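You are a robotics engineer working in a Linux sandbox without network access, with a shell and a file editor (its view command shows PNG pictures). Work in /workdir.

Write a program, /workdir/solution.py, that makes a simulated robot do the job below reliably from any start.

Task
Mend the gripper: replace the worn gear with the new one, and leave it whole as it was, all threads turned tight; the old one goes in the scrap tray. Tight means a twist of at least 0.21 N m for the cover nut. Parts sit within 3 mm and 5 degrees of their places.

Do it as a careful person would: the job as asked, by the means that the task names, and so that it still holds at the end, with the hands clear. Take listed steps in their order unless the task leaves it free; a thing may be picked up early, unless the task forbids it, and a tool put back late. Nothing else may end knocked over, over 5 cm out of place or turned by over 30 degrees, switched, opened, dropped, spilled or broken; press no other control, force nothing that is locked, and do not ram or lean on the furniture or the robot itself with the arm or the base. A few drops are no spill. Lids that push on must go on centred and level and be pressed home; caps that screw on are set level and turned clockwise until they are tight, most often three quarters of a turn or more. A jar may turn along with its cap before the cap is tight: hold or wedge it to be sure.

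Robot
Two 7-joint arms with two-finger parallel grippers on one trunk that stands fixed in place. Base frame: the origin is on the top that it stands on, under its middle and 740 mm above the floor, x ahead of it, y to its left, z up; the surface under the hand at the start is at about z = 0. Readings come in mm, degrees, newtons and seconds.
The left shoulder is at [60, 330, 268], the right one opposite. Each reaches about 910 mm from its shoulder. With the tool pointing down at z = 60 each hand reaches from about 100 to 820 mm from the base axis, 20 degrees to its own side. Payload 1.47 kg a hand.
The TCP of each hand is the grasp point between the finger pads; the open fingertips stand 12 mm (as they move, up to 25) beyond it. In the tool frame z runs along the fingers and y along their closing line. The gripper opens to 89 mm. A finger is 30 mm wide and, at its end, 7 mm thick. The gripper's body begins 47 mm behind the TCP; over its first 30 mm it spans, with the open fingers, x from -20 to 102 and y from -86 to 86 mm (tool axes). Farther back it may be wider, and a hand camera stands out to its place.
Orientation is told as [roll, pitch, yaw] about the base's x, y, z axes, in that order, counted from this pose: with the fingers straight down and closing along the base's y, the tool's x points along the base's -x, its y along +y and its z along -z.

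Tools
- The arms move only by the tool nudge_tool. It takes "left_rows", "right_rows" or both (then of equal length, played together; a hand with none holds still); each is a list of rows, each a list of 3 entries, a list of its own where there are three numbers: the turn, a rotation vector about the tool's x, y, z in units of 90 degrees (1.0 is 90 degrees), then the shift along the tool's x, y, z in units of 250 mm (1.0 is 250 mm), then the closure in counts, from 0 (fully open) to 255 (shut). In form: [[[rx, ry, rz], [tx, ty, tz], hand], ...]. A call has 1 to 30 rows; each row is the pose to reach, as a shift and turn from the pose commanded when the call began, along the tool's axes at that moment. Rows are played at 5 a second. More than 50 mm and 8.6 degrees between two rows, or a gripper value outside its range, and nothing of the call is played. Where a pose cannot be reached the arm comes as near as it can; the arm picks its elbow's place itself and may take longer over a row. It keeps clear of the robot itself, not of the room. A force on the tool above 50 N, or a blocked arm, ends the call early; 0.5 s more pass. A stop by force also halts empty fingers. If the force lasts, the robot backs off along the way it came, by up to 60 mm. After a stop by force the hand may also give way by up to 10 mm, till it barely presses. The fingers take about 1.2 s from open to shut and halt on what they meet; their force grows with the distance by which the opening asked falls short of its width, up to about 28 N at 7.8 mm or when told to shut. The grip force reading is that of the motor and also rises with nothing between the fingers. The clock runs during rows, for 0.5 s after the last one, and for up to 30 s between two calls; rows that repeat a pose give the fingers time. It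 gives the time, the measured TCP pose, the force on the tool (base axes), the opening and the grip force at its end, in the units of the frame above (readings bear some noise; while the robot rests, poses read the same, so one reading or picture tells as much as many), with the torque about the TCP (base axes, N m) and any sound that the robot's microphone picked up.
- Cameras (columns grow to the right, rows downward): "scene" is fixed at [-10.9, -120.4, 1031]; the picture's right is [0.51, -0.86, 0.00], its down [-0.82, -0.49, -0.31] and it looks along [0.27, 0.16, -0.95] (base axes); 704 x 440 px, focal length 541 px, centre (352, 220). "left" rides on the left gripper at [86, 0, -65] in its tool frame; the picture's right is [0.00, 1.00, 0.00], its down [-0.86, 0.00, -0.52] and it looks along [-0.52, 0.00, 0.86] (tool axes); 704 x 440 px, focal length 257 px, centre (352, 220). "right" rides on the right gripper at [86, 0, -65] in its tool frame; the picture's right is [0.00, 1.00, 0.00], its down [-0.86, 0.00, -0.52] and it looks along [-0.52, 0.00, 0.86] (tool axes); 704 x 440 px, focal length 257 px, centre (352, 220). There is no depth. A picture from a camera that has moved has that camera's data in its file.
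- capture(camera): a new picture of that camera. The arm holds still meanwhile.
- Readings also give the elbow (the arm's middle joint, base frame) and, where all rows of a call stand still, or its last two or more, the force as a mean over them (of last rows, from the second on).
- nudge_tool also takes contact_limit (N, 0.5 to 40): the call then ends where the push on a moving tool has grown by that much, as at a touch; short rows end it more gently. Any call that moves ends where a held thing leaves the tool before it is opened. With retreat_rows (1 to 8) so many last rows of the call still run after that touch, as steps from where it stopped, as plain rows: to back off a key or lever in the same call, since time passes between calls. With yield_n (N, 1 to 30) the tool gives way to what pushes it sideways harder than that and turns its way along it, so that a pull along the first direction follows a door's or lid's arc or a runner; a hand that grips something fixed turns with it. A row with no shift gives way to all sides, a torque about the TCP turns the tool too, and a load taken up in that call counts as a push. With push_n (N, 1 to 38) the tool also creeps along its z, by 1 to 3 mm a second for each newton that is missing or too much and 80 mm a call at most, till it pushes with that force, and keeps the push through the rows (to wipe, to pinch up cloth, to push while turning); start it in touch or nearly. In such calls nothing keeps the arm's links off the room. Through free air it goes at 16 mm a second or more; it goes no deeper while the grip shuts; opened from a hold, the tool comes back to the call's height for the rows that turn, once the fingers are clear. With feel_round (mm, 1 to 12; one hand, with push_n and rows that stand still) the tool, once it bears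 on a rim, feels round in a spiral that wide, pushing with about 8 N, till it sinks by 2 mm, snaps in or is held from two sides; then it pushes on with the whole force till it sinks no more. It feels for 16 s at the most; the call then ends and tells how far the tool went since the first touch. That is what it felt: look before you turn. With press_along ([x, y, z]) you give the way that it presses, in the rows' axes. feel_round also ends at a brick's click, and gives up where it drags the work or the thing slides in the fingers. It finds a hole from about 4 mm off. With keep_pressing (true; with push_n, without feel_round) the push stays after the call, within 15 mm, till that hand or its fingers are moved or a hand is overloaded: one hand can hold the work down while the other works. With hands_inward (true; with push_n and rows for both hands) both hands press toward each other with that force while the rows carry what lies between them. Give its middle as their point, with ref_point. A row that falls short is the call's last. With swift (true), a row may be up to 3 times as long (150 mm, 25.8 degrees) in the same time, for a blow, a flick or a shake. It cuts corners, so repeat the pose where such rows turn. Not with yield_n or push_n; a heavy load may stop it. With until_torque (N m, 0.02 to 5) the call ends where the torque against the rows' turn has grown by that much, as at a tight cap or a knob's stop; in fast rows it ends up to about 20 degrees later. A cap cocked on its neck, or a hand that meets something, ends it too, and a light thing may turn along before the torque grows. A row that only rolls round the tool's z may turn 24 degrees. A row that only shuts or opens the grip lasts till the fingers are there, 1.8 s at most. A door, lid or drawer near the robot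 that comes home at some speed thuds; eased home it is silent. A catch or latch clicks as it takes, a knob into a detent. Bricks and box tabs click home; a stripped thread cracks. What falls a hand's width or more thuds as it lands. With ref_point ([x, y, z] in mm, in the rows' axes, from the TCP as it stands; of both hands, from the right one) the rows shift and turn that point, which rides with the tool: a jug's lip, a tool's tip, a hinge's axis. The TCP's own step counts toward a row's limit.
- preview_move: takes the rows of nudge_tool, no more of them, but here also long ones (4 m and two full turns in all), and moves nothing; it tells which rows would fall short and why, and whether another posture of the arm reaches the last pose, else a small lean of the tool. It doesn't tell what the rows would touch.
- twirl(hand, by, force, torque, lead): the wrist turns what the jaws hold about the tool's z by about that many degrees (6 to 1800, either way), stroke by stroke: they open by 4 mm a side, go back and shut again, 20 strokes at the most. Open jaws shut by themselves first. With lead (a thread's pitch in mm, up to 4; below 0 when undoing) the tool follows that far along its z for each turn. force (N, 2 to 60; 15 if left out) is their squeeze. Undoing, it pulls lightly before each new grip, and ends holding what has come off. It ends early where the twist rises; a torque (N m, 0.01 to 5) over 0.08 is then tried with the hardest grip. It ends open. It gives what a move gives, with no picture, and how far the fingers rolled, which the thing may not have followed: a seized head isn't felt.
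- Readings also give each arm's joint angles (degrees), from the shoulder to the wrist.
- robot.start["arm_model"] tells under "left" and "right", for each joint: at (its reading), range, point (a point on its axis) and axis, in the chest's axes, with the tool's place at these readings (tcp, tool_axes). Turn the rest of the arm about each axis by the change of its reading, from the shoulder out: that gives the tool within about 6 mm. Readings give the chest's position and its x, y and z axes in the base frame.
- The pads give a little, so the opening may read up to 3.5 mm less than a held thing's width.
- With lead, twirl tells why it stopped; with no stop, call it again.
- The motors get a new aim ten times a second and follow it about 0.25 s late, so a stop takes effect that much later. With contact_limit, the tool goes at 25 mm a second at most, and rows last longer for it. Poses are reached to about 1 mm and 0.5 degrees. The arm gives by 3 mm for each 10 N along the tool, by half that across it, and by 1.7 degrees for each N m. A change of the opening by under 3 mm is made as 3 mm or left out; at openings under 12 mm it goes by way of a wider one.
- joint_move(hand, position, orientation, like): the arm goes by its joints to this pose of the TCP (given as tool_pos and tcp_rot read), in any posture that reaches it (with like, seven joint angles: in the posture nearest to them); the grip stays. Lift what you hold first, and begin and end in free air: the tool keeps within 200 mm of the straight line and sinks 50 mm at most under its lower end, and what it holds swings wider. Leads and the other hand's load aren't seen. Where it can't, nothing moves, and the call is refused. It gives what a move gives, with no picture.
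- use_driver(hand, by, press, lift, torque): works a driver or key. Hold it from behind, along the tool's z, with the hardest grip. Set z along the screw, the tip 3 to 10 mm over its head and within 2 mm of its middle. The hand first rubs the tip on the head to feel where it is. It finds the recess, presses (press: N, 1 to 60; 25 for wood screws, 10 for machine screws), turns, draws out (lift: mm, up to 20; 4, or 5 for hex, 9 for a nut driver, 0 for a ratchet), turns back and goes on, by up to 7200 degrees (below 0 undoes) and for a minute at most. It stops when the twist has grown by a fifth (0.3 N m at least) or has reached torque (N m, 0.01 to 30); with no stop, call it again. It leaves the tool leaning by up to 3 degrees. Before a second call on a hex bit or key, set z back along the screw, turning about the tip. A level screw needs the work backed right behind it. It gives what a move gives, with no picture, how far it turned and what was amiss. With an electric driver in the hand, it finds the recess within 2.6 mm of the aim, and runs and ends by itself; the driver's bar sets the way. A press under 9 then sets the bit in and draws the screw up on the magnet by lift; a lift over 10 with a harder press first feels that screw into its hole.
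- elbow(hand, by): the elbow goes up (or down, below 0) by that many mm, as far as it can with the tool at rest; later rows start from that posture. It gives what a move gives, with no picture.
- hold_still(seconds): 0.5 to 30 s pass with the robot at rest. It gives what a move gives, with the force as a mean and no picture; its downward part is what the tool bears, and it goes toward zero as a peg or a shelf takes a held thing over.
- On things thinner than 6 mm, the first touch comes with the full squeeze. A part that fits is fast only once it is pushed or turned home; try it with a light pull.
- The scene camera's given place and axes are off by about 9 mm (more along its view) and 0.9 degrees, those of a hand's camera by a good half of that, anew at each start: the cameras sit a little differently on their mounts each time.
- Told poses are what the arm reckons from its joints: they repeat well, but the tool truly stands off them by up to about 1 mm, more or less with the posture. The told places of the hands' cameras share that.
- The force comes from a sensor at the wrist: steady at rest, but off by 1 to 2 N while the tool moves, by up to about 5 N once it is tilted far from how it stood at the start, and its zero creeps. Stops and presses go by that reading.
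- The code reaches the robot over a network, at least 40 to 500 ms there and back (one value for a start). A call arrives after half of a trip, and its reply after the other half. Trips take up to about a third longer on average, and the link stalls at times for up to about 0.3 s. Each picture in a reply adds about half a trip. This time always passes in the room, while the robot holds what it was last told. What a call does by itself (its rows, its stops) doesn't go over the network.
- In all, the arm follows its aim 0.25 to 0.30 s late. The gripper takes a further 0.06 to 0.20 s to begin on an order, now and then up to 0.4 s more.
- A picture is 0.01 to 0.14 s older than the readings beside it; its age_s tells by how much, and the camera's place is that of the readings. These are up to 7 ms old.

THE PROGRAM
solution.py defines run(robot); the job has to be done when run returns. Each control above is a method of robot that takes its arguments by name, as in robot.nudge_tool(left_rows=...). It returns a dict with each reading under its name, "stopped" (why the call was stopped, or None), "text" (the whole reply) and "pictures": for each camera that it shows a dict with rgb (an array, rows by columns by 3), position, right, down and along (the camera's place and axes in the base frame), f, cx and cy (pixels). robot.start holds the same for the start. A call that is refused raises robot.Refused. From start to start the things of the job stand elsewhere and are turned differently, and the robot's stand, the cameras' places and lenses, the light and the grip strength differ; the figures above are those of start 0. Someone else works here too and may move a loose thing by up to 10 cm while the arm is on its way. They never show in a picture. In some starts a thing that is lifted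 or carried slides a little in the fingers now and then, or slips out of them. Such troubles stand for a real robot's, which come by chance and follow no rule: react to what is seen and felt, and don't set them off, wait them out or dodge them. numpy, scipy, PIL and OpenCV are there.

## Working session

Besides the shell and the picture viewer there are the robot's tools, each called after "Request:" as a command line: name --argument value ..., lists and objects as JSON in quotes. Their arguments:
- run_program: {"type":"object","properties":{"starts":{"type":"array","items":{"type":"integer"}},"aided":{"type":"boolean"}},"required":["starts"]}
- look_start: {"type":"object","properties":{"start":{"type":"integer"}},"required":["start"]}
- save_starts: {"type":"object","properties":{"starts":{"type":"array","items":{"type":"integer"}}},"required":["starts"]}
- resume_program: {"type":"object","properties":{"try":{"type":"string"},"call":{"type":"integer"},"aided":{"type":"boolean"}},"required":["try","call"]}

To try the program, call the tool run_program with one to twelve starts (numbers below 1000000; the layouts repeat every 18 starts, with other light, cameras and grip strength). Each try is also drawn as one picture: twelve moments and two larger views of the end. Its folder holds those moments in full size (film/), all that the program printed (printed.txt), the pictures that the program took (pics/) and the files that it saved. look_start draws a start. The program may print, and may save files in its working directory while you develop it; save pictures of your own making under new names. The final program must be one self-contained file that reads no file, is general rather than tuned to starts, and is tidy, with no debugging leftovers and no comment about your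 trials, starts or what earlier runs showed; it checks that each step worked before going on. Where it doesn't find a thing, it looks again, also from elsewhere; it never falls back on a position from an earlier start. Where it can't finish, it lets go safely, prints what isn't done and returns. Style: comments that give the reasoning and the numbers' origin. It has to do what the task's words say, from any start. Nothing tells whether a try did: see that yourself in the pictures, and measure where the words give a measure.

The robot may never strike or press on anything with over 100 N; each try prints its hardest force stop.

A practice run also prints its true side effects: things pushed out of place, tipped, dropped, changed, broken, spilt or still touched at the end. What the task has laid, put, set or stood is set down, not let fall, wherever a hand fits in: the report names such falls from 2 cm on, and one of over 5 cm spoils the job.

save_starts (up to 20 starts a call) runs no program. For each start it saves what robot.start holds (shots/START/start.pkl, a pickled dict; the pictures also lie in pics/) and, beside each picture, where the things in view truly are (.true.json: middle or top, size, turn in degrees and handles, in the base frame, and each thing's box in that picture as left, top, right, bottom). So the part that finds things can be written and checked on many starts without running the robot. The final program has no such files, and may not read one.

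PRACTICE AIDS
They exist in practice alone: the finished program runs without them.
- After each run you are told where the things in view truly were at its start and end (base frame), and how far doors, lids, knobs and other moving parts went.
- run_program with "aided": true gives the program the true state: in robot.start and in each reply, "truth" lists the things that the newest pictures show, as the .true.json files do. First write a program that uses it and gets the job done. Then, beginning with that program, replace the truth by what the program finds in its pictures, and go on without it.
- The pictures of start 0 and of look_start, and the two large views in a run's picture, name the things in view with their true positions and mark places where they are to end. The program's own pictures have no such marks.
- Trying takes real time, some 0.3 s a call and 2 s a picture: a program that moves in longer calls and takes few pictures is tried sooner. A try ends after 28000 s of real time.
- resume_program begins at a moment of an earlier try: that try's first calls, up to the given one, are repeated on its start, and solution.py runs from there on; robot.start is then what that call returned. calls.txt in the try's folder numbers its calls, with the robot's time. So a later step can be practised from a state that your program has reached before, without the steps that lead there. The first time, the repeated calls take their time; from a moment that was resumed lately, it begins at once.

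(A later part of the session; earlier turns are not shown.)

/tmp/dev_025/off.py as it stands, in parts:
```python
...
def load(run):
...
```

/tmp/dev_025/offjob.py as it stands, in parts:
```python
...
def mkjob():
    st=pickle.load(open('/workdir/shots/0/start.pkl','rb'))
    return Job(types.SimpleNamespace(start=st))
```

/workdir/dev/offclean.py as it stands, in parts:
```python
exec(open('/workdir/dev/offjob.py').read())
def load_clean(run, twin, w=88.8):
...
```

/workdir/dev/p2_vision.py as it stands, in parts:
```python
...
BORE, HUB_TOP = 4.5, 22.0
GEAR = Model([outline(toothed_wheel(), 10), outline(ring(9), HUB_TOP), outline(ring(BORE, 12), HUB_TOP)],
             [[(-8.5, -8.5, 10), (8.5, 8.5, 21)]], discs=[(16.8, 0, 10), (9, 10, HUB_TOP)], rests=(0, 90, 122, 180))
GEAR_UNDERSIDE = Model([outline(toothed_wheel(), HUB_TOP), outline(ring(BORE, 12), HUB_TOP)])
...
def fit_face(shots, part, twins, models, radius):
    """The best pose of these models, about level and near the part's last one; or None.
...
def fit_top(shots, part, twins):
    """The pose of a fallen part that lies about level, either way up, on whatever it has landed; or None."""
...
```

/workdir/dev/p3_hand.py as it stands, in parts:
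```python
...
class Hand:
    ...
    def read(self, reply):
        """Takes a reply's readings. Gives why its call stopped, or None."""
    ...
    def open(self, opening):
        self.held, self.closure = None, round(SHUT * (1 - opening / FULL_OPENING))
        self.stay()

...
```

```bash
cd /workdir; sed -n 330,854p dev/p4_job.py
```

```text
                return pose
        return None

    def find(self, hand, thing):
        """Looks at a thing from close by till it is where the hand expects it, since others
        move things. Gives False if it has got out of this hand's reach."""
        height = CARRY_LOW + hand.held.grip_height if hand.held else LOOK_UP
        wider_views = [(120, 0), (120, 100), (220, -100)]       # rise and turn; they span a 10 cm move
        misses, sure = 0, False
        for _ in range(10):
            if not hand.reaches(thing.pose, hand.lean_for(thing.pose)):
                return False
            if misses:
                rise, turn = wider_views[misses - 1]
                place = self.lookout(hand, thing.pose, height + rise)
                self.approach(hand, place, hand.facing(place) + turn)
            else:
                self.approach(hand, at_height(thing.pose, height), *self.stance(hand, thing))
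            pose = self.spot(self.look(hand), thing, sure)
            if pose is None:
                misses += 1
                if misses > len(wider_views):
                    if thing is self.tray:
                        break
                    self.salvage(hand, thing)       # it may have toppled, or the light is poor
                    misses, sure = 0, True
                continue
            settled = misses == 0 and apart(pose, thing.pose) < 15
            thing.pose, misses = pose, 0
            if settled:
                return True
        raise GiveUp(f"the {thing.name} is not to be found")

    def hunt(self, hand, part):
        """The pose of a part that has fallen near its last one. Its height and tilt are not
        known, so it takes three pictures; a second round from higher up sees farther."""
        twins = [twin.pose for twin in self.things if twin is not part and twin.pose is not None
                 and (twin.model is part.model or twin.colour == part.colour)]
        for z in (170, 290):
            place, shots = self.lookout(hand, part.pose, z), []
            for turn in (-70, 0, 70):
                self.approach(hand, place, hand.facing(place) + turn)
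                shots.append(Shot(hand))
            pose = fit_top(shots, part, twins)
            if pose is None and part.model.discs:
                # Its colour also shows on its twins, on the fixture, on the arms' feet and in the
                # leaflet's pictures, which seem to lie on the table behind it.
                others, headroom = [np.linalg.norm(GRID - twin[:2], axis=2) for twin in twins], self.headroom()
                others += [np.linalg.norm(GRID - each.shoulder[:2], axis=2) - 90 for each in self.hands]
                sights = [headroom[cell_of(GRID + share * (place[:2] - GRID))] for share in np.arange(0, 1, 0.05)]
                clearance = np.min([self.from_fixture(GRID) + 20, *sights, *others], axis=0)
                pose = fit_body(shots, part, clearance > 22)
            if pose is None:            # it may have skidded farther than those two search
                pose = next((seen for shot in shots if (seen := self.spot(shot, part)) is not None), None)
            if pose is not None:
                if part.oblong:         # keep track of which end is which
                    pose[5] = part.pose[5] + wrap(pose[5] - part.pose[5], 180)
                return pose
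        if self.from_fixture(part.pose) == 0:       # back in its dark place it hardly shows: touch has to tell
            return self.on_fixture(part.y, THREAD_START if part.model is NUT else part.seat)
        raise GiveUp(f"the {part.name} is not to be found")

    def held_pose(self, hand):
        place, axes = hand.held.in_hand
        return pose_of(hand.p + hand.R @ place, hand.R @ axes)

    def note_grip(self, hand, part, pose):
        hand.held, part.pose = part, None
        part.in_hand = hand.R.T @ (pose[:3] - hand.p), hand.R.T @ axes_of(pose)

    def sits_in_hand(self, hand):
        """Whether a picture shows the held part where it was gripped, to about 2 mm."""
        part, pose, shot = hand.held, self.held_pose(hand), Shot(hand)
        seen, _, support = fit([shot], part.model, pose, (3, 3, 2, 3, 3, 5 if part.period else 0), (6, 3, 2, 1.5))
        if part.oblong:                 # its round hub may turn in the fingers; the long edges tell by how much
            pose[5] = seen[5]
            self.note_grip(hand, part, pose)
        edges, pixels, _ = shot.trace(part.model, pose)
        moved = shot.project(edges[:, :3] @ axes_of(seen).T + seen[:3]) - pixels
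        # So near, a millimetre is over two pixels, and the hand's shadow swallows half of the edges.
        return support > 0.42 and np.sqrt((moved ** 2).sum(axis=1).mean()) < 4.5

    def sits_home(self, part):
        """Whether a look from above shows the part in its place, rather than stuck higher up.
        The pin or the studs fix it sideways, so one picture tells its height."""
        hand, home = self.main, self.home(part)
        hand.travel(at_height(home, part.seat + LOOK_UP - 20), hand.facing(home))
        shot, fits = Shot(hand), []
        for rise in (0, 5, 10):
            pose = best_of([shot], part.model, [home + (0, 0, rise, 0, 0, turn)
                                                for turn in (range(-15, 15, 5) if part.model is GEAR else [0])])
            fits.append(fit([shot], part.model, pose, (0.5, 0.5, 3, 0, 0, 3 if part.period else 0), (4, 2, 1.5)))
        pose, _, support = max(fits, key=lambda result: result[2])
        return support > 0.4 and np.linalg.norm(pose[:3] - home[:3]) < 2.5      # within the 3 mm allowed

    # ------------------------------------------------------------------------ handling

    def reach_for(self, hand, part, yaw, lean=0.0):
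        """Brings the open fingers round the part. Gives False if they meet something."""
        # If tool or part is aslant, a finger's lower corner drops by half its width times the sine.
        tip = part.grip_height - tip_reach(part.width) + 13 * math.sin(math.radians(lean + tilt_of(part.pose)))
        place = part.pose[:3] + tip * axes_of(part.pose)[:, 2] - tip_reach(part.width) * tool_axes(yaw, lean)[:, 2]
        if part.pose[2] < 5:
            place += self.sidestep(part, yaw)
        hand.open(part.width + 20)
        hand.travel(at_height(place, max(place[2] + 30, LOOK_UP)), yaw, lean)
        if hand.follow([place], yaw, lean, step=5, contact_limit=8):
            self.obstructed.append((part.pose, yaw))
            return False
        return True

    def grip(self, hand, part, yaw, lean=0.0):
        """Gives whether the fingers hold the part."""
        if self.reach_for(hand, part, yaw, lean):
            hand.shut()
            if -4 < hand.opening - part.width < 2:      # the pads give by up to 3.5 mm
                centred = part.pose[:3] - hand.R[:, 1] * ((part.pose[:3] - hand.p) @ hand.R[:, 1])
                self.note_grip(hand, part, np.r_[centred, part.pose[3:]])
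                return True
        self.let_go(hand, part)
        return False

    def let_go(self, hand, part):
        hand.open(part.width + 20)
        hand.go([at_height(hand.p, max(LOOK_UP, hand.p[2] + 45))], step=20)

    def pick(self, part):
        """The main hand takes a part from the table, upright. What it cannot reach so is
        first laid within its reach."""
        for _ in range(ATTEMPTS):
            if not (self.main.reaches(part.pose) and self.find(self.main, part) and self.main.reaches(part.pose)):
                self.bring_near(part)
            elif self.grip(self.main, part, self.main.yaw):
                if abs(part.in_hand[0][0]) < 3:
                    return
                self.put_aside(self.main)       # where there is room to take it by its middle
        raise GiveUp(f"the {part.name} cannot be gripped")

    def call_in(self, hand):
        """The other hand makes way. The helper's camera is calibrated when it is first needed."""
        self.rest(self.other(hand))
        if not hand.mount.any():
            self.calibrate(hand, PLATE, ((0, 200, -90), (0, 140, 0), (0, 140, 90)))

    def bring_near(self, part):
        hand = self.main if apart(part.pose, self.main.shoulder) < NEAR else self.helper
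        if hand is self.helper:
            self.call_in(hand)
        if self.find(hand, part):
            yaw, lean = self.stance(hand, part)
            if self.grip(hand, part, yaw, lean):
                self.put_aside(hand, lean)
        if hand is self.helper:
            self.rest(hand)

    def lift_out(self, hand):
        """Straight up till the held part is off its pin or studs, and gently: it may bind."""
        rise = CARRY_HIGH - self.held_pose(hand)[2]
        if rise > 2 and hand.shift(rise, step=3, contact_limit=15):
            raise GiveUp(f"the {hand.held.name} is stuck")

    def carry(self, hand, spot, yaw, lean=0.0):
        """Takes the held part over that spot, no higher than it must be, lest it fall far."""
        line = self.route(hand, spot, lean)
        over = self.from_fixture(line) < max(hand.held.radius, 30) + 8
        heights = np.where(over[:-1] | over[1:], CARRY_HIGH, CARRY_LOW)
        rise = heights[0] - self.held_pose(hand)[2]
        if abs(rise) > 2:
            hand.go([hand.p + rise * UP], step=15)
        if heights[0] < heights[-1] and abs(wrap(yaw - hand.yaw)) > 30:     # a long turn is made low down
            hand.go([hand.aim_p], yaw)
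        offset = tool_axes(yaw, lean) @ hand.held.in_hand[0]
        way = [at_height(place, z) - offset for *ends, z in zip(line, line[1:], heights) for place in ends]
        hand.go(way, yaw, lean, step=20)

    def lower(self, hand, foot):
        """Down till the held part touches. Gives how far above that height its foot is then."""
        def gap():
            return self.held_pose(hand)[2] - foot
        # On the move the force reads up to 2 N amiss, so 3.5 N is the lightest sure touch.
        if gap() < 26 or not hand.shift(14 - gap(), step=5, contact_limit=5):
            hand.shift(-5 - gap(), step=2, contact_limit=3.5)
        return gap()

    def lay_down(self, hand, lean=0.0):
        """Sets the held part on bare table."""
        part = hand.held
        for _ in range(ATTEMPTS):
            spot = self.free_spot(part, hand, lean)
            yaws = hand.facing(spot) + np.array([0] if lean else range(-120, 121, 15))
            if part.oblong:
                yaws = hand.yaw + spot[5] - self.held_pose(hand)[5] + np.array([0, 180])
            self.carry(hand, spot, self.roomiest(hand, part, spot, yaws), lean)
            if self.lower(hand, 0) < 13:        # it may have slid down by the fingers' overlap
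                pose = self.held_pose(hand)
                part.pose = level_pose(pose, 0, pose[5])
                self.let_go(hand, part)
                return
            self.table[np.linalg.norm(GRID - spot[:2], axis=2) < part.radius + 20] = False     # taken since
        raise GiveUp(f"the {part.name} finds no bare table")

    def put_aside(self, hand, lean=0.0):
        """Sees to it that the held part ends on the table."""
        try:
            if self.from_fixture(hand.p) == 0:
                self.lift_out(hand)
            self.lay_down(hand, lean)
        except Dropped:
            self.retrieve(hand)

    def retrieve(self, hand):
        """After a slip: gets the part back onto the table, upright."""
        part = hand.held
        part.pose, hand.held = self.held_pose(hand), None
        hand.go([at_height(hand.p, max(hand.p[2], LOOK_UP))], step=20)
        self.salvage(hand, part)

    def salvage(self, hand, part):
        for _ in range(2 * ATTEMPTS):
            hand.open(FULL_OPENING)
            expected, part.pose = part.pose, self.hunt(hand, part)
            if apart(part.pose, expected) > 70:         # too far off to be measured well
                continue
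            height, tilt = part.pose[2], tilt_of(part.pose)
            if tilt < 7 and height < 2.5 or part is self.worn and self.within_tray(part):
                part.pose = level_pose(part.pose, 0, part.pose[5])
                return
            if part.model is NUT and math.dist(part.pose[:3], self.on_fixture(part.y, THREAD_START)[:3]) < 3:
                self.unscrew(part, THREAD_START)        # back on its stud, where the thread may have caught it
                return
            able = [each for each in self.hands if each.reaches(part.pose, each.lean_for(part.pose))]
            if not able or self.headroom()[cell_of(part.pose)] < 45:
                break
            if hand not in able:
                self.call_in(able[0])
                self.salvage(able[0], part)
                self.rest(self.helper)
                return
            if tilt > 25 and part.model.discs:
                self.tip_up(hand, part)
                continue
            yaw, lean = self.stance(hand, part)
            if self.grip(hand, part, yaw, lean):
                self.put_aside(hand, lean)
                return
        raise GiveUp(f"the fallen {part.name} cannot be set upright")

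    def tip_up(self, hand, part):
        """Takes a tumbled part by its rim and sets it down with the hand swung over. The
        gripper's body clears the table from TIPPING_LEAN on the camera's side to 60 degrees on the
        other; that swing topples the part at least into its next resting tilt."""
        axis, tilt = axes_of(part.pose)[:, 2], tilt_of(part.pose)
        radius, foot, top = part.model.discs[0]
        middle = part.pose[:3] + axis * (foot + top) / 2
        yaw = bearing(axis) + 180 if tilt < 170 else self.stance(hand, part)[0]
        camera, wrist = (middle + tool_axes(yaw)[:, 0] * side for side in (100, GAIN_BY_LEAN * TIPPING_LEAN))
        spare = self.body_room(hand)[cell_of(camera)]
        lean = TIPPING_LEAN if spare > 50 and self.from_fixture(camera) > 25 and hand.reaches(wrist) else 0
        if spare < 10:                  # from the other side it can at least be taken to a freer place
            yaw, tilt = yaw + 180, 0
        # For gripping and carrying it counts as an upright lump as wide as that rim. Up on the
        # fixture, what bears it may be level with the rim's lower edge.
        lowest = min(z * axis[2] - r * math.hypot(*axis[:2]) for r, *ends in part.model.discs for z in ends)
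        lump = copy(part)
        lump.pose, lump.width = level_pose(middle, max(part.pose[2] + lowest, 0)), 2 * radius
        depth = 11 if lump.pose[2] < 15 else 3
        lump.grip_height = max(middle[2] - depth - lump.pose[2], 2) + tip_reach(lump.width)
        part.pose = None
        if not self.grip(hand, lump, yaw, lean):
            part.pose = lump.pose
            return
        with suppress(Dropped):
            spot, yaw = self.swing_spot(hand)
            self.carry(hand, spot, yaw)
            lean = max(lean - tilt, -60)
            place = at_height(spot, 45) - tip_reach(lump.width) * tool_axes(yaw, lean)[:, 2]
            hand.follow([place], yaw, lean, contact_limit=10)
            hand.shift(-45, step=2, contact_limit=4)
        part.pose = level_pose(hand.p + tip_reach(lump.width) * hand.R[:, 2])
        self.let_go(hand, lump)
        hand.follow([at_height(part.pose, LOOK_UP)], lean=0.0)      # a leaning hand needs more room to turn

    def within_tray(self, gear):
        """Upright or not. Its middle is 11 mm along its axis, and lies 21 mm high at the most."""
        middle = gear.pose[:3] + 11 * axes_of(gear.pose)[:, 2]
        return self.tray.distance(middle) == 0 and middle[2] < 24

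    def take_hold(self, part):
        """Grips the cover or a gear where it sits in the gripper."""
        hand = self.main
        for _ in range(ATTEMPTS):
            part.pose = self.home(part)
            if self.grip(hand, part, hand.facing(part.pose)):
                return
        raise GiveUp(f"the {part.name} cannot be gripped")

    def insert(self, seat, turn, wary):
        """Slides the held part over its pin or studs; if wary, only when the picture shows it
        well gripped. Gives whether it went down to the seat."""
        hand = self.main
        part = hand.held
        target = self.on_fixture(part.y, seat, turn)

        def hand_yaw():
            """Near the middle of the wrist's range; the cover goes back the same way round."""
            facing = hand.facing(target)
            if part.period is None:
                return facing
            fitting = wrap(hand.yaw + target[5] - self.held_pose(hand)[5] - facing)
            return facing + (fitting if part.oblong and abs(fitting) < ROLL_RANGE else wrap(fitting, part.period))
        self.carry(hand, target, hand_yaw())
        if not self.sits_in_hand(hand) and wary:
            return False
        yaw = hand_yaw()
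        # The play is half a millimetre. The joints stick on small moves, so the last errors
        # are taken out while the hand sinks.
        for gap in (8, 5, 2.5):
            place = at_height(target, self.fixture[2] + part.entry + gap) - tool_axes(yaw) @ part.in_hand[0]
            if hand.follow([place], yaw, 0.0, step=3, contact_limit=5):
                break
        if self.lower(hand, target[2]) > 2:
            hand.stay(push_n=6, feel_round=3)
        return self.held_pose(hand)[2] - target[2] < 2

    def set_in(self, part, seat, turn=0.0):
        """Takes a part from the table into the gripper; the fingers stay on it. If it has slid
        in the fingers or does not go in, it is laid down and gripped anew. Where three fresh
        grips look amiss, the light is more likely at fault: then touch has to decide."""
        for attempt in range(ATTEMPTS):
            try:
                self.pick(part)
                if self.insert(seat, turn, wary=attempt < 3):
                    part.pose = self.on_fixture(part.y, seat, turn)
                    return
                self.put_aside(self.main)
            except Dropped:
                self.retrieve(self.main)
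        raise GiveUp(f"the {part.name} does not go into its place")

    # ------------------------------------------------------------------------ the steps

    def centre_on_nut(self, nut, foot):
        hand = self.main
        place = self.on_fixture(nut.y, foot + nut.grip_height)[:3]
        hand.go([place], hand.facing(place), 0.0, step=3)

    def pull_off(self, nut):
        """Tries the nut with a light pull. Gives whether it came off its thread."""
        hand = self.main
        hand.shut()
        unloaded = hand.pull
        # The thread's very end can cling, unless the nut is turned and pulled at once.
        stopped = (hand.follow([hand.aim_p + 4 * UP], hand.yaw + 60, contact_limit=8)
                   or hand.shift(5, step=2, contact_limit=8))
        if not stopped and hand.pull - unloaded < 4:        # it weighs 0.7 N; the pads slide from 11 N on
            return True
        hand.open(nut.width + 15)
        self.centre_on_nut(nut, THREAD_START)
        return False

    def unscrew(self, nut, foot=NUT_SEAT):
        hand = self.main
        nut.pose = self.on_fixture(nut.y, foot)
        if not self.reach_for(hand, nut, hand.facing(nut.pose)):
            raise GiveUp(f"the fingers do not get round the {nut.name}")
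        turned = 360 * (foot - NUT_SEAT) / THREAD_PITCH
        for _ in range(10):             # a call makes over two of the thread's six turns
            left = float(np.clip(THREAD_TURN + 180 - turned, 360, 1800))
            stopped, rolled = hand.twirl(by=-left, force=40, lead=-THREAD_PITCH)
            turned += rolled
            if "still held" in stopped:
                break
            self.centre_on_nut(nut, min(NUT_SEAT + THREAD_PITCH * turned / 360, THREAD_START))
            if turned > THREAD_TURN and self.pull_off(nut):
                break
        else:
            raise GiveUp(f"the {nut.name} does not come off")
        self.note_grip(hand, nut, level_pose(hand.p, hand.p[2] - nut.grip_height))
        self.put_aside(hand)

    def take_off(self, part):
        self.take_hold(part)
        self.put_aside(self.main)

    def lies_in_tray(self):
        """Whether a look from above shows the worn gear within the tray's rim."""
        hand = self.main
        hand.open(FULL_OPENING)
        if not self.find(hand, self.tray):
            raise GiveUp("the tray is out of reach")
        # Thin lines are left out: along the rim, red and green blend into brown as well.
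        brown = tidied(Shot(hand).mask(self.worn.colour, TRAY_FLOOR + self.worn.height), cv2.MORPH_OPEN, 3)
        area = brown[self.tray.distance(GRID) == 0].sum() * GRID_STEP ** 2
        return area > 200               # of its 800 mm2, half may be lost in the hand's shadow

    def scrap_worn_gear(self):
        hand = self.main
        self.take_hold(self.worn)
        for _ in range(ATTEMPTS):
            try:
                if hand.held:
                    self.lift_out(hand)
                else:
                    self.pick(self.worn)
                self.carry(hand, self.tray.pose, *self.stance(hand, self.tray))
                if not self.find(hand, self.tray):
                    raise GiveUp("the tray is out of reach")
                self.carry(hand, self.tray.pose, *self.stance(hand, self.tray))
                if self.lower(hand, TRAY_FLOOR) > 13:
                    self.put_aside(hand)
                    continue
                self.worn.pose = level_pose(self.held_pose(hand))
                self.let_go(hand, self.worn)
            except Dropped:
                self.retrieve(hand)
            if self.lies_in_tray():
                return
        raise GiveUp("the worn gear does not get into the tray")

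    def mesh_phase(self):
        """How far the gear must be turned to suit the racks, told by where the jaws stand."""
        hand, sightings = self.main, []
        for z, turn in ((170, 90), (150, 60), (200, 110)):
            hand.travel(at_height(self.fixture, z), self.fixture[5] - hand.sign * turn)
            shot = Shot(hand)
            poses, _, supports = zip(*(fit([shot], JAW, self.on_fixture(jaw, 0), (4, 4, 0, 0, 0, 0), (8, 4, 2, 1.5))
                                       for jaw in JAWS))
            sightings.append((min(supports), rot_z(self.fixture[5])[:, 1] @ (poses[1] - poses[0])[:3]))
            if min(supports) > JAW.enough:
                break
        support, span = max(sightings)
        if support < FAINT:
            raise GiveUp("the gripper's jaws are not to be seen")
        return math.degrees((span - (JAWS[1] - JAWS[0])) / 2 / PITCH_RADIUS)

    def install(self, part):
        """Puts in the new gear or the cover."""
        for _ in range(3):
            self.set_in(part, part.seat, self.mesh_phase() if part is self.new else 0.0)
            self.let_go(self.main, part)
            if self.sits_home(part):
                return
            self.take_off(part)
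        raise GiveUp(f"the {part.name} does not sit in its place")

    def set_jaws(self):
        """If the racks have been pushed along, the gear drives them back."""
        hand = self.main
        for _ in range(3):
            phase = self.mesh_phase() - self.first_phase
            if abs(math.radians(phase)) * PITCH_RADIUS < 1.5:       # half of the 3 mm allowed
                return
            self.take_hold(self.new)
            hand.follow([hand.aim_p], hand.yaw - phase, until_torque=0.15)
            self.new.pose = self.home(self.new)
            self.let_go(hand, self.new)
        raise GiveUp("the jaws do not go back to their places")

    def tighten(self, nut):
        """Turns the nut down its stud. Gives whether the wrist has felt the twist twice.
        Over many strokes the fingers may creep off its middle, which feigns a twist; so the
        end is turned in single strokes, each centred anew. A weak grip slips in half of them."""
        turned, felt, stroke = 0.0, 0, 120.0
        for _ in range(30):
            by = stroke if felt else float(np.clip(THREAD_TURN - turned, stroke, 1800))
            stopped, rolled = self.main.twirl(by=by, force=30, lead=THREAD_PITCH, torque=TIGHT)
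            turned += rolled
            felt += "torque" in stopped
            self.centre_on_nut(nut, max(THREAD_START - THREAD_PITCH * turned / 360, NUT_SEAT))
            if felt == 2:
                return True
        return False

    def screw_on(self, nut):
        for _ in range(3):
            self.set_in(nut, THREAD_START)
            tight = self.tighten(nut)
            self.let_go(self.main, nut)
            if tight and self.sits_home(nut):
                nut.pose = self.home(nut)
                return
            self.unscrew(nut)
        raise GiveUp(f"the {nut.name} does not get tight")

    def fetch_new_gear(self):
        """Comes first, so that nothing is taken apart unless the new gear can be had."""
        for _ in range(ATTEMPTS):
            if self.main.reaches(self.new.pose):
                return
            self.bring_near(self.new)
        raise GiveUp("the new gear cannot be brought within reach")

    def steps(self):
        return [("find the things", self.survey),
                ("fetch the new gear", self.fetch_new_gear),
                *((f"take off the {nut.name}", partial(self.unscrew, nut)) for nut in self.nuts),
                ("take off the cover", partial(self.take_off, self.cover)),
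                ("scrap the worn gear", self.scrap_worn_gear),
                ("put in the new gear", partial(self.install, self.new)),
                ("check the jaws", self.set_jaws),
                ("put on the cover", partial(self.install, self.cover)),
                *((f"screw on the {nut.name}", partial(self.screw_on, nut)) for nut in self.nuts)]

    def stand_down(self):
        """Ends with nothing held and the hands clear."""
        for hand in self.hands:
            with suppress(GiveUp, hand.robot.Refused):
                if hand.held:
                    self.put_aside(hand)
            with suppress(GiveUp, hand.robot.Refused):
                if hand.p[2] < LOOK_UP + NUT_SEAT:
                    hand.open(min(hand.opening + 15, FULL_OPENING))
                    hand.go([at_height(hand.p, 250)], step=20)


def run(robot):
    job = Job(robot)
    steps = job.steps()
    try:
        while steps:
            steps[0][1]()
            steps.pop(0)
    except (GiveUp, robot.Refused) as reason:
        print(f"Stopped: {reason}. Not done: {', '.join(name for name, _ in steps)}.")
    job.stand_down()
```

```bash
cd /workdir; cat dev/p8_inject.py dev/p9_debug.py dev/off.py dev/offjob.py dev/sum.py dev/lg.sh
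```

```text
# ---- practice only: let go of the held part at random moments of a lift or carry
import os
_RNG = np.random.default_rng(int.from_bytes(os.urandom(4), "little")); _INJ = {"left": 9, "p": 0.2}
_play = Hand.play
def _slippy(self, poses, **options):
    way = np.linalg.norm(poses[-1][0] - self.aim_p)
    ctx = _ST["ctx"][-1] if _ST["ctx"] else ""
    if self.held and _INJ["left"] and way > 10 and ctx in ("lift_out", "carry", "approach") and _RNG.random() < _INJ["p"]:
        _INJ["left"] -= 1
        k = int(_RNG.integers(1, len(poses))); part = self.held
        wide = round(SHUT * (1 - (part.width + 14) / FULL_OPENING))
        some = (poses + poses[-1:] * 3)[:k + 3]
        rows = [[(to_rotvec(self.aim_R.T @ R) / 90).tolist(), (self.aim_R.T @ (p - self.aim_p) / 250).tolist(),
                 self.closure if i < k - 1 else wide] for i, (p, R) in enumerate(some[:30])]
        self.read(self.robot.nudge_tool(**{self.side + "_rows": rows}))
        self.closure = wide; self.aim_p, self.aim_R = self.p, self.R
        _log("INJECT", part.name, ctx, k, len(poses)); print(f"inj {_ST['n']} {part.name} {ctx};", end=" ")
        raise Dropped(f"the {part.name} is lost")
    return _play(self, poses, **options)
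Hand.play = _slippy


# ======================= development harness (not part of the final file)
import pickle, traceback, functools, time as _time
np.set_printoptions(precision=2, suppress=True, linewidth=220)
_LOG = open("log.txt", "w"); _REC = []; _ST = {"t": 0, "depth": 0, "n": 0, "truth": None, "ctx": []}
def _log(*a):
    print(f"{_ST['n']:4d} {_ST['t']:6.1f}", "  " * _ST["depth"], *a, file=_LOG, flush=True)
def _fmt(x):
    if isinstance(x, (Hand,)): return x.side
    if isinstance(x, Thing): return x.name
    if isinstance(x, Shot): return f"shot{getattr(x,'n','')}"
    if isinstance(x, Model): return "model"
    if isinstance(x, (float, np.floating)): return f"{x:.2f}"
    if isinstance(x, (tuple, list)): return "(" + ",".join(_fmt(i) for i in x) + ")"
    return str(x)
class _Spy:
    def __init__(s, robot): s._r = robot; s.start = robot.start; s.Refused = robot.Refused
    def __getattr__(s, name):
        f = getattr(s._r, name)
        def call(**k):
            r = f(**k); _ST["n"] += 1; _ST["t"] = r.get("t", _ST["t"])
            if name == "capture": _ST["truth"] = r.get("truth"); _ST["pic"] = r["pictures"][k["camera"]]; return r
            side = k.get("hand") or ("left" if "left_rows" in k else "right")
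            extra = " | ".join(l for l in r["text"].split("\n") if not l.startswith(("left_", "right_", "chest", "t:", "right joints", "left joints", "truth")))
            opts = {a: b for a, b in k.items() if not a.endswith("_rows")}
            _log(f". {name[:5]} {side[0]} {len(k.get(side + '_rows', []))}r {opts or ''} p", r[side + "_tool_pos"], r[side + "_tcp_rot"], "w", r[side + "_gripper_width"],
                 "g", r[side + "_grip_force"], "F", r[side + "_contact_force"], "Tz", r[side + "_wrist_torque"][2], "e", round(r[side + "_elbow"][2]), "q", [round(q) for q in r[side + "_joint angles"]], extra[:260])
            return r
        return call
def _trace(cls, name):
    f = getattr(cls, name)
    @functools.wraps(f)
    def g(self, *a, **k):
        _log(f"> {name}", _fmt(a), k or ""); _ST["depth"] += 1; _ST["ctx"].append(name)
        try: r = f(self, *a, **k)
        except BaseException as e:
            _ST["depth"] -= 1; _ST["ctx"].pop(); _log(f"! {name}", repr(e)); raise
        _ST["depth"] -= 1; _ST["ctx"].pop()
        if r is not None: _log(f"< {name}", _fmt(r))
        return r
    setattr(cls, name, g)
for _n, _f in list(vars(Job).items()):
    if callable(_f) and _n not in ("__init__", "overviews", "on_fixture", "from_fixture", "room", "rest_spot", "headroom", "body_room", "sidestep", "lookout", "route", "within_tray", "held_pose", "stance", "home", "steps", "roomiest", "look", "measure", "note_grip", "other"): _trace(Job, _n)
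_trace(Hand, "unwind")
_shot_init = Shot.__init__
def _si(self, hand):
    _shot_init(self, hand); self.n = _ST["n"]
    pic = dict(_ST["pic"]); pic.pop("rgb")
    held = hand.held
    _REC.append(dict(n=self.n, side=hand.side, pic=pic, p=hand.p, R=hand.R, w=hand.opening, mount=hand.mount.copy(), tint=hand.table_tint, ctx=list(_ST["ctx"]),
                     cam=(hand.camera_place, hand.camera_axes), truth=_ST["truth"], held=held and (held.name, held.in_hand), fixture=_ST["job"].fixture,
                     poses={t.name: t.pose for t in _ST["job"].things}))
    if _ST["truth"]:
        _log("  TRUE", "; ".join(f"{t['name']} {t['centre']} z{t['foot_top_z'][0]} y{t['yaw']} t{t['tilt']}" for t in _ST["truth"] if "centre" in t and any(k in t["name"] for k in ("gear", "cover", "tray"))).replace(".0", ""))
Shot.__init__ = _si
_job_init = Job.__init__
def _ji(self, robot): _job_init(self, robot); _ST["job"] = self
Job.__init__ = _ji
_fit = fit
def fit(shots, model, pose, spread, *a, **k):
    r = _fit(shots, model, pose, spread, *a, **k)
    _log("  fit", _fmt(shots), [n for n, m in globals().items() if m is model], r[0], "d", r[0] - pose, f"sup {r[2]:.2f}", r[1] if len(shots) > 1 else "")
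    return r
def _wrap(name):
    f = globals()[name]
    def g(*a, **k):
        r = f(*a, **k); _log(" ", name, r); return r
    globals()[name] = g
_wrap("fit_top"); _wrap("fit_body")
_run = run
def run(robot):
    try: _run(_Spy(robot))
    except Exception:
        print(traceback.format_exc()[-900:]); _log(traceback.format_exc())
    pickle.dump(_REC, open("rec.pkl", "wb"))
    print("calls", _ST["n"], "t", _ST["t"])
# offline helpers
import sys,pickle,json,glob,types,time
import numpy as np
src=open('/workdir/dev/p1_base.py').read()+open('/workdir/dev/p2_vision.py').read()
exec(src)
np.set_printoptions(precision=2,suppress=True,linewidth=200)
import math
a_=math.asin(0.517)
class FakeHand:
    def __init__(s,side):
        s.side=side; s.mount=np.zeros(6); s.table_tint=None; s.camera_place=np.array([86.3,0,-64.5])
        s.camera_axes=np.array([[0,1,0],[-math.cos(a_),0,-math.sin(a_)],[-math.sin(a_),0,math.cos(a_)]]).T
def mkshot(h,r):
    h.robot=types.SimpleNamespace(capture=lambda camera:{'pictures':{camera:r['pic']}})
    h.p,h.R,h.opening=r['p'],r['R'],r['w']
    s=Shot(h); s.raw=r['pic']['rgb']; return s
def draw(s,items,sc=2,crop=None):
    im=cv2.resize(s.raw,None,fx=sc,fy=sc,interpolation=cv2.INTER_CUBIC)
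    for model,pose in items:
        e,px,_=s.trace(model,pose)
        for p in px: cv2.circle(im,tuple(((p+.5)*sc-.5).round().astype(int)),1,(255,0,255),-1)
    if crop is not None:
        c=((s.project(np.array(crop[0],float))+.5)*sc).astype(int); h=crop[1]
        im=cv2.getRectSubPix(im,(2*h,2*h),(float(c[0]),float(c[1])))
    return im
def mont(ims,cols,out='/tmp/m.png'):
    h=max(i.shape[0] for i in ims); w=max(i.shape[1] for i in ims)
    W=np.zeros((h*((len(ims)+cols-1)//cols),w*cols,3),np.uint8)
    for k,i in enumerate(ims): W[h*(k//cols):h*(k//cols)+i.shape[0],w*(k%cols):w*(k%cols)+i.shape[1]]=i
    cv2.imwrite(out,W[...,::-1])
def load(run):
    d='/workdir/runs/'+run
    rec=pickle.load(open(d+'/rec.pkl','rb'))
    files=sorted(f for f in glob.glob(d+'/pics/*.png') if '/000_' not in f)
    out=[]
    for r,f in zip(rec,files):
        r['pic']['rgb']=cv2.imread(f)[...,::-1].copy(); r['file']=f
        h=FakeHand(r['side']); h.mount=r['mount']; h.table_tint=r['tint']; h.camera_place,h.camera_axes=r['cam']
        s=mkshot(h,r); s.r=r; out.append(s)
    return out
def true(s,name): return [t for t in (s.r['truth'] or []) if t['name']==name]
exec(open('/workdir/dev/off.py').read())
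exec(open('/workdir/dev/p3_hand.py').read()+open('/workdir/dev/p4_job.py').read())
def mkjob():
    st=pickle.load(open('/workdir/shots/0/start.pkl','rb'))
    return Job(types.SimpleNamespace(start=st))
import sys,re,glob
for d in sorted(glob.glob(f'/workdir/runs/{sys.argv[1]}_*'),key=lambda d:int(d.split('start')[1])):
    L=open(d+'/log.txt').read().split('\n'); tw=[]; ev=[]; g=[]
    for i,l in enumerate(L):
        n=l.split()[0] if l.strip() else ''
        if '. twirl' in l:
            r=re.search(r'rolled: (-?[\d.]+)',l); tw.append(str(int(float(r.group(1))))+('T' if 'rose to' in l else 'H' if 'still held' in l else '?' if 'stopped' in l else ''))
        m=re.search(r' g ([\d.]+) F',l)
        if m: g.append(float(m.group(1)))
        s=l[12:].strip()
        if s.startswith('> retrieve') or s.startswith('> bring_near') or s.startswith('> pull_off') or s.startswith('> hunt'): ev.append(n+':'+s[2:].split()[0])
        if re.match(r'< (grip|sits_home|sits_in_hand|insert|tighten|lies_in_tray|find|pull_off|reach_for) False',s): ev.append(n+':'+s[2:].replace(' ','='))
        if s.startswith('! ') and 'GiveUp' in s and not any('GiveUp' in e for e in ev): ev.append(n+':'+s)
        if 'fell short' in l or 'short of' in l or 'could not' in l: ev.append(n+':short')
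        if 'sound' in l: ev.append(n+':'+l[l.index('sound'):][:30])
    print(d.split('/')[-1],'g',max(g,default=0),' '.join(tw)); print('     ',' '.join(ev))
#!/bin/bash
# lg.sh run from to [width]
awk -v a=$2 -v b=$3 '$1>=a && $1<=b' /workdir/runs/$1/log.txt | sed -E -e "s/\{'hand': '(right|left)', //" -e 's/ +/ /g' -e 's/; the commanded pose.*//' -e 's/the force on the tool changed by as much as was asked/CONTACT/' -e 's/stopped in row ([0-9]+) \((right|left) hand\)/stop@\1/' | cut -c1-${4:-230}
```

```bash
cd /workdir/dev; cat > /tmp/t_under.py <<'EOF'
exec(open('/workdir/dev/offjob.py').read())
from multiprocessing import Pool
import os
def cases():
    out=[]
    for d in sorted(glob.glob('/workdir/runs/05[5-9]_*')):
        run=os.path.basename(d)
        if not os.path.exists(d+'/rec.pkl'): continue
        rec=pickle.load(open(d+'/rec.pkl','rb'))
        L=open(d+'/log.txt').read().split('\n')
        hunts=[(int(l.split()[0]),l[l.index('> hunt'):]) for l in L if '> hunt' in l]
        idx=[i for i,r in enumerate(rec) if r['ctx'] and r['ctx'][-1]=='hunt']
        k=0
        while k+2<len(idx):
            tri=idx[k:k+3]; k+=3
            n=rec[tri[0]]['n']; h=[x for m,x in hunts if m<=n][-1]
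            if 'gear' in h: out.append((run,tri,'worn' if 'worn' in h else 'new'))
    return out
def work(c):
    run,tri,which=c
    S=load(run); shots=[S[i] for i in tri]
    job=mkjob(); part=getattr(job,which)
    poses=shots[0].r['poses']
    part.pose=poses[part.name]
    twins=[poses[t.name] for t in job.things if t is not part and poses[t.name] is not None and (t.model is part.model or t.colour==part.colour)]
    up=fit_face(shots,part,twins,(GEAR,),part.width/2)
    un=fit_face(shots,part,twins,(GEAR_UNDERSIDE,),BORE)
    tr=[t for s in shots for t in (s.r['truth'] or []) if 'gear' in t['name'] and ('worn' in t['name'] or 'old' in t['name'])==(which=='worn')]
    tr=tr[0] if tr else None
    return run,shots[0].r['n'],which,None if up is None else up.round(0),None if un is None else un.round(0),tr and (tr['name'],tr['centre'],tr['tilt'])
C=cases(); print(len(C))
with Pool(os.cpu_count()) as p:
    for r in p.imap(work,C):
        if r[3] is None or r[5] is None or r[5][2]>20: print(*r)
EOF
nproc; time timeout 560 python3 /tmp/t_under.py 2>&1 | tail -60
```

```text
2
162
real	9m20.052s
user	0m1.391s
sys	0m0.210s
```

```bash
cd /workdir/dev; pkill -f t_under; cat > /tmp/t_under.py <<'EOF'
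import os
os.environ['OMP_NUM_THREADS']='1'; os.environ['OPENBLAS_NUM_THREADS']='1'
exec(open('/workdir/dev/offjob.py').read())
cv2.setNumThreads(1)
def cases():
    out=[]
    for d in sorted(glob.glob('/workdir/runs/05[5-9]_*')):
        run=os.path.basename(d)
        if not os.path.exists(d+'/rec.pkl'): continue
        rec=pickle.load(open(d+'/rec.pkl','rb'))
        L=open(d+'/log.txt').read().split('\n')
        hunts=[(int(l.split()[0]),l[l.index('> hunt'):]) for l in L if '> hunt' in l]
        tops={int(l.split()[0]):l[l.index('fit_top'):] for l in L if 'fit_top' in l}
        idx=[i for i,r in enumerate(rec) if r['ctx'] and r['ctx'][-1]=='hunt']
        k=0
        while k+2<len(idx):
            tri=idx[k:k+3]; k+=3
            n=rec[tri[0]]['n']; h=[x for m,x in hunts if m<=n][-1]
            if 'gear' in h and 'None' in tops.get(rec[tri[2]]['n'],''): out.append((run,tri,'worn' if 'worn' in h else 'new'))
    return out
def work(c):
    run,tri,which=c
    S=load(run); shots=[S[i] for i in tri]
    job=mkjob(); part=getattr(job,which)
    poses=shots[0].r['poses']
    part.pose=poses[part.name]
    twins=[poses[t.name] for t in job.things if t is not part and poses[t.name] is not None and (t.model is part.model or t.colour==part.colour)]
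    t=time.time()
    un=fit_face(shots,part,twins,(GEAR_UNDERSIDE,),BORE)
    tr={t['name']:(t['centre'],t['tilt']) for s in shots for t in (s.r['truth'] or []) if 'gear' in t['name']}
    return run,shots[0].r['n'],which,None if un is None else un.round(0),tr,round(time.time()-t)
C=cases(); print(len(C),flush=True)
for c in C[int(sys.argv[1])::2]: print(*work(c),flush=True)
EOF
(timeout 280 python3 /tmp/t_under.py 0 > /tmp/u0.txt 2>&1 &); timeout 280 python3 /tmp/t_under.py 1 > /tmp/u1.txt 2>&1; sleep 5; cat /tmp/u0.txt /tmp/u1.txt
```

```text
94
055_start132 5 worn None {} 5
056_start24 150 worn None {'new gear': ([285.0, 260.0, 11.0], 0), 'worn gear': ([209.0, -229.0, 17.0], 122)} 5
056_start24 176 worn None {'new gear': ([285.0, 260.0, 11.0], 0), 'worn gear': ([213.0, -231.0, 17.0], 122)} 5
056_start24 202 worn None {'new gear': ([285.0, 260.0, 11.0], 0), 'worn gear': ([214.0, -231.0, 17.0], 122)} 5
056_start24 228 worn None {'new gear': ([285.0, 260.0, 11.0], 0), 'worn gear': ([214.0, -231.0, 17.0], 122)} 5
056_start24 254 worn None {'new gear': ([285.0, 260.0, 11.0], 0), 'worn gear': ([215.0, -231.0, 17.0], 122)} 5
056_start24 280 worn None {'new gear': ([285.0, 260.0, 11.0], 0), 'worn gear': ([217.0, -232.0, 17.0], 122)} 5
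056_start25 102 worn None {'new gear': ([274.0, 260.0, 11.0], 0), 'worn gear': ([275.0, 120.0, 50.0], 0)} 5
056_start27 124 worn None {'new gear': ([326.0, 260.0, 11.0], 0), 'worn gear': ([327.0, -264.0, 17.0], 121)} 5
056_start27 158 worn None {'new gear': ([326.0, 260.0, 11.0], 0), 'worn gear': ([501.0, -139.0, 11.0], 0)} 5
056_start28 127 worn None {'new gear': ([321.0, 260.0, 11.0], 0), 'worn gear': ([326.0, -84.0, 13.0], 122)} 5
056_start28 159 worn None {'new gear': ([321.0, 260.0, 11.0], 0), 'worn gear': ([326.0, -88.0, 13.0], 122)} 5
057_start32 162 worn None {'new gear': ([325.0, 260.0, 11.0], 0), 'worn gear': ([375.0, 120.0, 50.0], 0)} 5
057_start32 183 worn None {'new gear': ([325.0, 260.0, 11.0], 0), 'worn gear': ([375.0, 120.0, 50.0], 0)} 5
057_start32 204 worn None {'new gear': ([325.0, 260.0, 11.0], 0), 'worn gear': ([375.0, 120.0, 50.0], 0)} 5
057_start37 131 worn None {'new gear': ([236.0, 43.0, 11.0], 0), 'worn gear': ([321.0, -74.0, 50.0], 0)} 5
057_start37 169 worn None {'new gear': ([236.0, 43.0, 11.0], 0), 'worn gear': ([291.0, -62.0, 55.0], 87)} 5
057_start37 189 worn None {'new gear': ([236.0, 43.0, 11.0], 0), 'worn gear': ([289.0, -64.0, 55.0], 86)} 5
057_start37 210 worn None {'new gear': ([236.0, 43.0, 11.0], 0), 'worn gear': ([288.0, -64.0, 55.0], 86)} 5
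057_start37 231 worn None {'new gear': ([236.0, 43.0, 11.0], 0), 'worn gear': ([288.0, -64.0, 55.0], 86)} 5
057_start37 252 worn None {'new gear': ([236.0, 43.0, 11.0], 0), 'worn gear': ([288.0, -64.0, 55.0], 86)} 5
057_start37 273 worn None {'new gear': ([236.0, 43.0, 11.0], 0), 'worn gear': ([288.0, -64.0, 55.0], 86)} 5
057_start37 294 worn None {'new gear': ([236.0, 43.0, 11.0], 0), 'worn gear': ([288.0, -64.0, 55.0], 86)} 5
057_start37 315 worn None {'new gear': ([236.0, 43.0, 11.0], 0), 'worn gear': ([288.0, -64.0, 55.0], 86)} 5
057_start37 336 worn None {'new gear': ([236.0, 43.0, 11.0], 0), 'worn gear': ([289.0, -64.0, 55.0], 87)} 5
057_start37 357 worn None {'new gear': ([236.0, 43.0, 11.0], 0), 'worn gear': ([289.0, -64.0, 55.0], 87)} 5
057_start37 378 worn None {'new gear': ([236.0, 43.0, 11.0], 0), 'worn gear': ([289.0, -64.0, 55.0], 87)} 5
057_start37 399 worn None {'new gear': ([236.0, 43.0, 11.0], 0), 'worn gear': ([289.0, -64.0, 55.0], 87)} 5
057_start38 232 worn None {'new gear': ([292.0, 260.0, 11.0], 0), 'worn gear': ([319.0, -7.0, 11.0], 0)} 5
058_start49 219 worn None {'new gear': ([246.0, 30.0, 11.0], 0), 'worn gear': ([237.0, 135.0, 49.0], 122)} 5
058_start49 240 worn None {'new gear': ([246.0, 30.0, 11.0], 0), 'worn gear': ([234.0, 134.0, 49.0], 122)} 5
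058_start49 261 worn None {'new gear': ([246.0, 30.0, 11.0], 0), 'worn gear': ([231.0, 134.0, 49.0], 121)} 5
058_start49 282 worn None {'new gear': ([246.0, 30.0, 11.0], 0), 'worn gear': ([231.0, 134.0, 49.0], 121)} 5
058_start49 303 worn None {'new gear': ([246.0, 30.0, 11.0], 0), 'worn gear': ([231.0, 134.0, 49.0], 121)} 5
058_start49 324 worn None {'new gear': ([246.0, 30.0, 11.0], 0), 'worn gear': ([231.0, 134.0, 49.0], 121)} 5
058_start49 345 worn None {'new gear': ([246.0, 30.0, 11.0], 0), 'worn gear': ([230.0, 134.0, 49.0], 121)} 5
058_start49 366 worn None {'new gear': ([246.0, 30.0, 11.0], 0), 'worn gear': ([230.0, 134.0, 49.0], 121)} 5
058_start49 387 worn None {'new gear': ([246.0, 30.0, 11.0], 0), 'worn gear': ([230.0, 134.0, 49.0], 121)} 5
058_start49 408 worn None {'new gear': ([246.0, 30.0, 11.0], 0), 'worn gear': ([230.0, 134.0, 49.0], 121)} 5
058_start49 429 worn None {'new gear': ([246.0, 30.0, 11.0], 0), 'worn gear': ([230.0, 134.0, 49.0], 121)} 5
94
055_start132 12 worn None {} 5
056_start24 163 worn None {'new gear': ([285.0, 260.0, 11.0], 0), 'worn gear': ([212.0, -231.0, 17.0], 122)} 5
056_start24 189 worn None {'new gear': ([285.0, 260.0, 11.0], 0), 'worn gear': ([213.0, -231.0, 17.0], 122)} 5
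056_start24 215 worn None {'new gear': ([285.0, 260.0, 11.0], 0), 'worn gear': ([214.0, -231.0, 17.0], 122)} 5
056_start24 241 worn None {'new gear': ([285.0, 260.0, 11.0], 0), 'worn gear': ([214.0, -231.0, 17.0], 122)} 5
056_start24 267 worn None {'new gear': ([285.0, 260.0, 11.0], 0), 'worn gear': ([217.0, -232.0, 17.0], 122)} 5
056_start24 293 worn None {'new gear': ([285.0, 260.0, 11.0], 0), 'worn gear': ([219.0, -234.0, 17.0], 122)} 5
056_start25 109 worn None {'new gear': ([274.0, 260.0, 11.0], 0), 'worn gear': ([275.0, 120.0, 50.0], 0)} 5
056_start27 139 worn None {'new gear': ([326.0, 260.0, 11.0], 0), 'worn gear': ([325.0, -266.0, 17.0], 121)} 5
056_start28 120 worn None {'new gear': ([321.0, 260.0, 11.0], 0), 'worn gear': ([326.0, -84.0, 13.0], 122)} 5
056_start28 143 worn None {'new gear': ([321.0, 260.0, 11.0], 0), 'worn gear': ([329.0, -84.0, 13.0], 122)} 5
056_start29 144 worn None {'new gear': ([201.0, 129.0, 11.0], 0), 'worn gear': ([475.0, -219.0, 11.0], 0)} 5
057_start32 169 worn None {'new gear': ([325.0, 260.0, 11.0], 0), 'worn gear': ([375.0, 120.0, 50.0], 0)} 5
057_start32 190 worn None {'new gear': ([325.0, 260.0, 11.0], 0), 'worn gear': ([375.0, 120.0, 50.0], 0)} 5
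057_start32 211 worn None {'new gear': ([325.0, 260.0, 11.0], 0), 'worn gear': ([375.0, 120.0, 50.0], 0)} 5
057_start37 138 worn None {'new gear': ([236.0, 43.0, 11.0], 0), 'worn gear': ([321.0, -74.0, 50.0], 0)} 5
057_start37 176 worn None {'new gear': ([236.0, 43.0, 11.0], 0), 'worn gear': ([291.0, -62.0, 55.0], 87)} 5
057_start37 196 worn None {'new gear': ([236.0, 43.0, 11.0], 0), 'worn gear': ([289.0, -64.0, 55.0], 86)} 5
057_start37 217 worn None {'new gear': ([236.0, 43.0, 11.0], 0), 'worn gear': ([288.0, -64.0, 55.0], 86)} 5
057_start37 238 worn None {'new gear': ([236.0, 43.0, 11.0], 0), 'worn gear': ([288.0, -64.0, 55.0], 86)} 5
057_start37 259 worn None {'new gear': ([236.0, 43.0, 11.0], 0), 'worn gear': ([288.0, -64.0, 55.0], 86)} 5
057_start37 280 worn None {'new gear': ([236.0, 43.0, 11.0], 0), 'worn gear': ([288.0, -64.0, 55.0], 86)} 5
057_start37 301 worn None {'new gear': ([236.0, 43.0, 11.0], 0), 'worn gear': ([288.0, -64.0, 55.0], 86)} 5
057_start37 322 worn None {'new gear': ([236.0, 43.0, 11.0], 0), 'worn gear': ([288.0, -64.0, 55.0], 86)} 5
057_start37 343 worn None {'new gear': ([236.0, 43.0, 11.0], 0), 'worn gear': ([289.0, -64.0, 55.0], 87)} 5
057_start37 364 worn None {'new gear': ([236.0, 43.0, 11.0], 0), 'worn gear': ([289.0, -64.0, 55.0], 87)} 5
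057_start37 385 worn None {'new gear': ([236.0, 43.0, 11.0], 0), 'worn gear': ([289.0, -64.0, 55.0], 87)} 5
057_start37 406 worn None {'new gear': ([236.0, 43.0, 11.0], 0), 'worn gear': ([289.0, -64.0, 55.0], 87)} 5
058_start42 97 worn None {'new gear': ([284.0, 261.0, 11.0], 0), 'worn gear': ([362.0, -173.0, 11.0], 0)} 5
058_start49 226 worn None {'new gear': ([246.0, 30.0, 11.0], 0), 'worn gear': ([237.0, 135.0, 49.0], 122)} 5
058_start49 247 worn None {'new gear': ([246.0, 30.0, 11.0], 0), 'worn gear': ([234.0, 134.0, 49.0], 122)} 5
058_start49 268 worn None {'new gear': ([246.0, 30.0, 11.0], 0), 'worn gear': ([231.0, 134.0, 49.0], 121)} 5
058_start49 289 worn None {'new gear': ([246.0, 30.0, 11.0], 0), 'worn gear': ([231.0, 134.0, 49.0], 121)} 5
058_start49 310 worn None {'new gear': ([246.0, 30.0, 11.0], 0), 'worn gear': ([231.0, 134.0, 49.0], 121)} 5
058_start49 331 worn None {'new gear': ([246.0, 30.0, 11.0], 0), 'worn gear': ([231.0, 134.0, 49.0], 121)} 5
058_start49 352 worn None {'new gear': ([246.0, 30.0, 11.0], 0), 'worn gear': ([230.0, 134.0, 49.0], 121)} 5
058_start49 373 worn None {'new gear': ([246.0, 30.0, 11.0], 0), 'worn gear': ([230.0, 134.0, 49.0], 121)} 5
058_start49 394 worn None {'new gear': ([246.0, 30.0, 11.0], 0), 'worn gear': ([230.0, 134.0, 49.0], 121)} 5
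058_start49 415 worn None {'new gear': ([246.0, 30.0, 11.0], 0), 'worn gear': ([230.0, 134.0, 49.0], 121)} 5
058_start49 436 worn None {'new gear': ([246.0, 30.0, 11.0], 0), 'worn gear': ([230.0, 134.0, 49.0], 121)} 5
058_start49 457 worn None {'new gear': ([246.0, 30.0, 11.0], 0), 'worn gear': ([230.0, 134.0, 49.0], 121)} 5
```

```bash
cd /workdir/dev; cat > /tmp/t_under2.py <<'EOF'
exec(open('/workdir/dev/offjob.py').read())
for run,ns in (('059_start54',(128,130,132)),('059_start49',(172,174,176))):
    S=load(run); shots=[s for s in S if s.r['n'] in ns]
    print(run,[s.r['n'] for s in shots],[s.r['ctx'][-1] for s in shots])
    tr={t['name']:(t['centre'],t['tilt']) for s in shots for t in (s.r['truth'] or []) if 'gear' in t['name']}
    print(tr)
    job=mkjob(); poses=shots[0].r['poses']
    for part in (job.worn,job.new):
        part.pose=poses[part.name]
        if part.pose is None: continue
        twins=[poses[t.name] for t in job.things if t is not part and poses[t.name] is not None and (t.model is part.model or t.colour==part.colour)]
        print(part.name,part.pose,'up',fit_face(shots,part,twins,(GEAR,),9),'top',fit_top(shots,part,twins))
EOF
timeout 250 python3 /tmp/t_under2.py; grep -E "> hunt|fit_top|fit_body" /workdir/runs/059_start54/log.txt | head -20;  grep -E "> hunt|fit_top|fit_body" /workdir/runs/059_start49/log.txt | head -30
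```

```text
059_start54 [128, 130, 132] ['hunt', 'hunt', 'hunt']
{'new gear': ([355.0, 150.0, 49.0], 171), 'worn gear': ([335.0, -260.0, 15.0], 0)}
worn gear [ 335.72 -260.07    0.      0.      0.      0.  ] up [ 343.63 -224.16    6.04   28.24   -0.6     5.98] top [ 343.63 -224.16    6.04   28.24   -0.6     5.98]
new gear [375.47 120.64  84.2    0.19   0.13 149.72] up None top [355.1  151.51  60.55 169.41  27.47   0.  ]
059_start49 [172, 174, 176] ['hunt', 'hunt', 'hunt']
{'new gear': ([177.0, 43.0, 11.0], 180), 'worn gear': ([188.0, -212.0, 15.0], 0)}
worn gear [ 184.48 -215.35    0.      0.      0.      0.  ] up [ 189.64 -209.98    4.14    4.67   -1.62    1.64] top [ 189.64 -209.98    4.14    4.67   -1.62    1.64]
new gear [227.87  40.52  37.6    0.08   0.18 -10.97] up None top [ 177.78   43.78   24.26   60.4  -167.6     0.  ]
 125  622.8          > hunt (right,new gear) 
 132  633.6              fit_top None
 132  633.6              fit_body [ 71.21 276.17  16.74 -68.94 -57.85   0.  ]
 133  640.0          > hunt (right,new gear) 
 139  651.0              fit_top None
 139  651.0              fit_body [  55.67 -278.5    16.8   -45.     77.94    0.  ]
 140  657.5          > hunt (right,new gear) 
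 147  671.2              fit_top None
 147  671.2              fit_body [  50.87 -273.08   16.74   88.63  -15.63    0.  ]
  62  314.0          > hunt (right,first nut) 
  70  331.1              fit_top [249.5   70.77   2.71  10.79  -1.74   0.  ]
 104  667.0          > hunt (right,cover) 
 111  679.2              fit_top [284.16  68.49  34.07  24.73   8.5   19.96]
 153  790.6          > hunt (right,new gear) 
 160  802.3              fit_top [228.87  41.05   1.32   0.98  -0.55  18.89]
 169  826.3          > hunt (right,new gear) 
 176  838.1              fit_top None
 176  838.1              fit_body [180.73  47.25  19.49  93.46 -78.42   0.  ]
 189  879.6          > hunt (right,new gear) 
```

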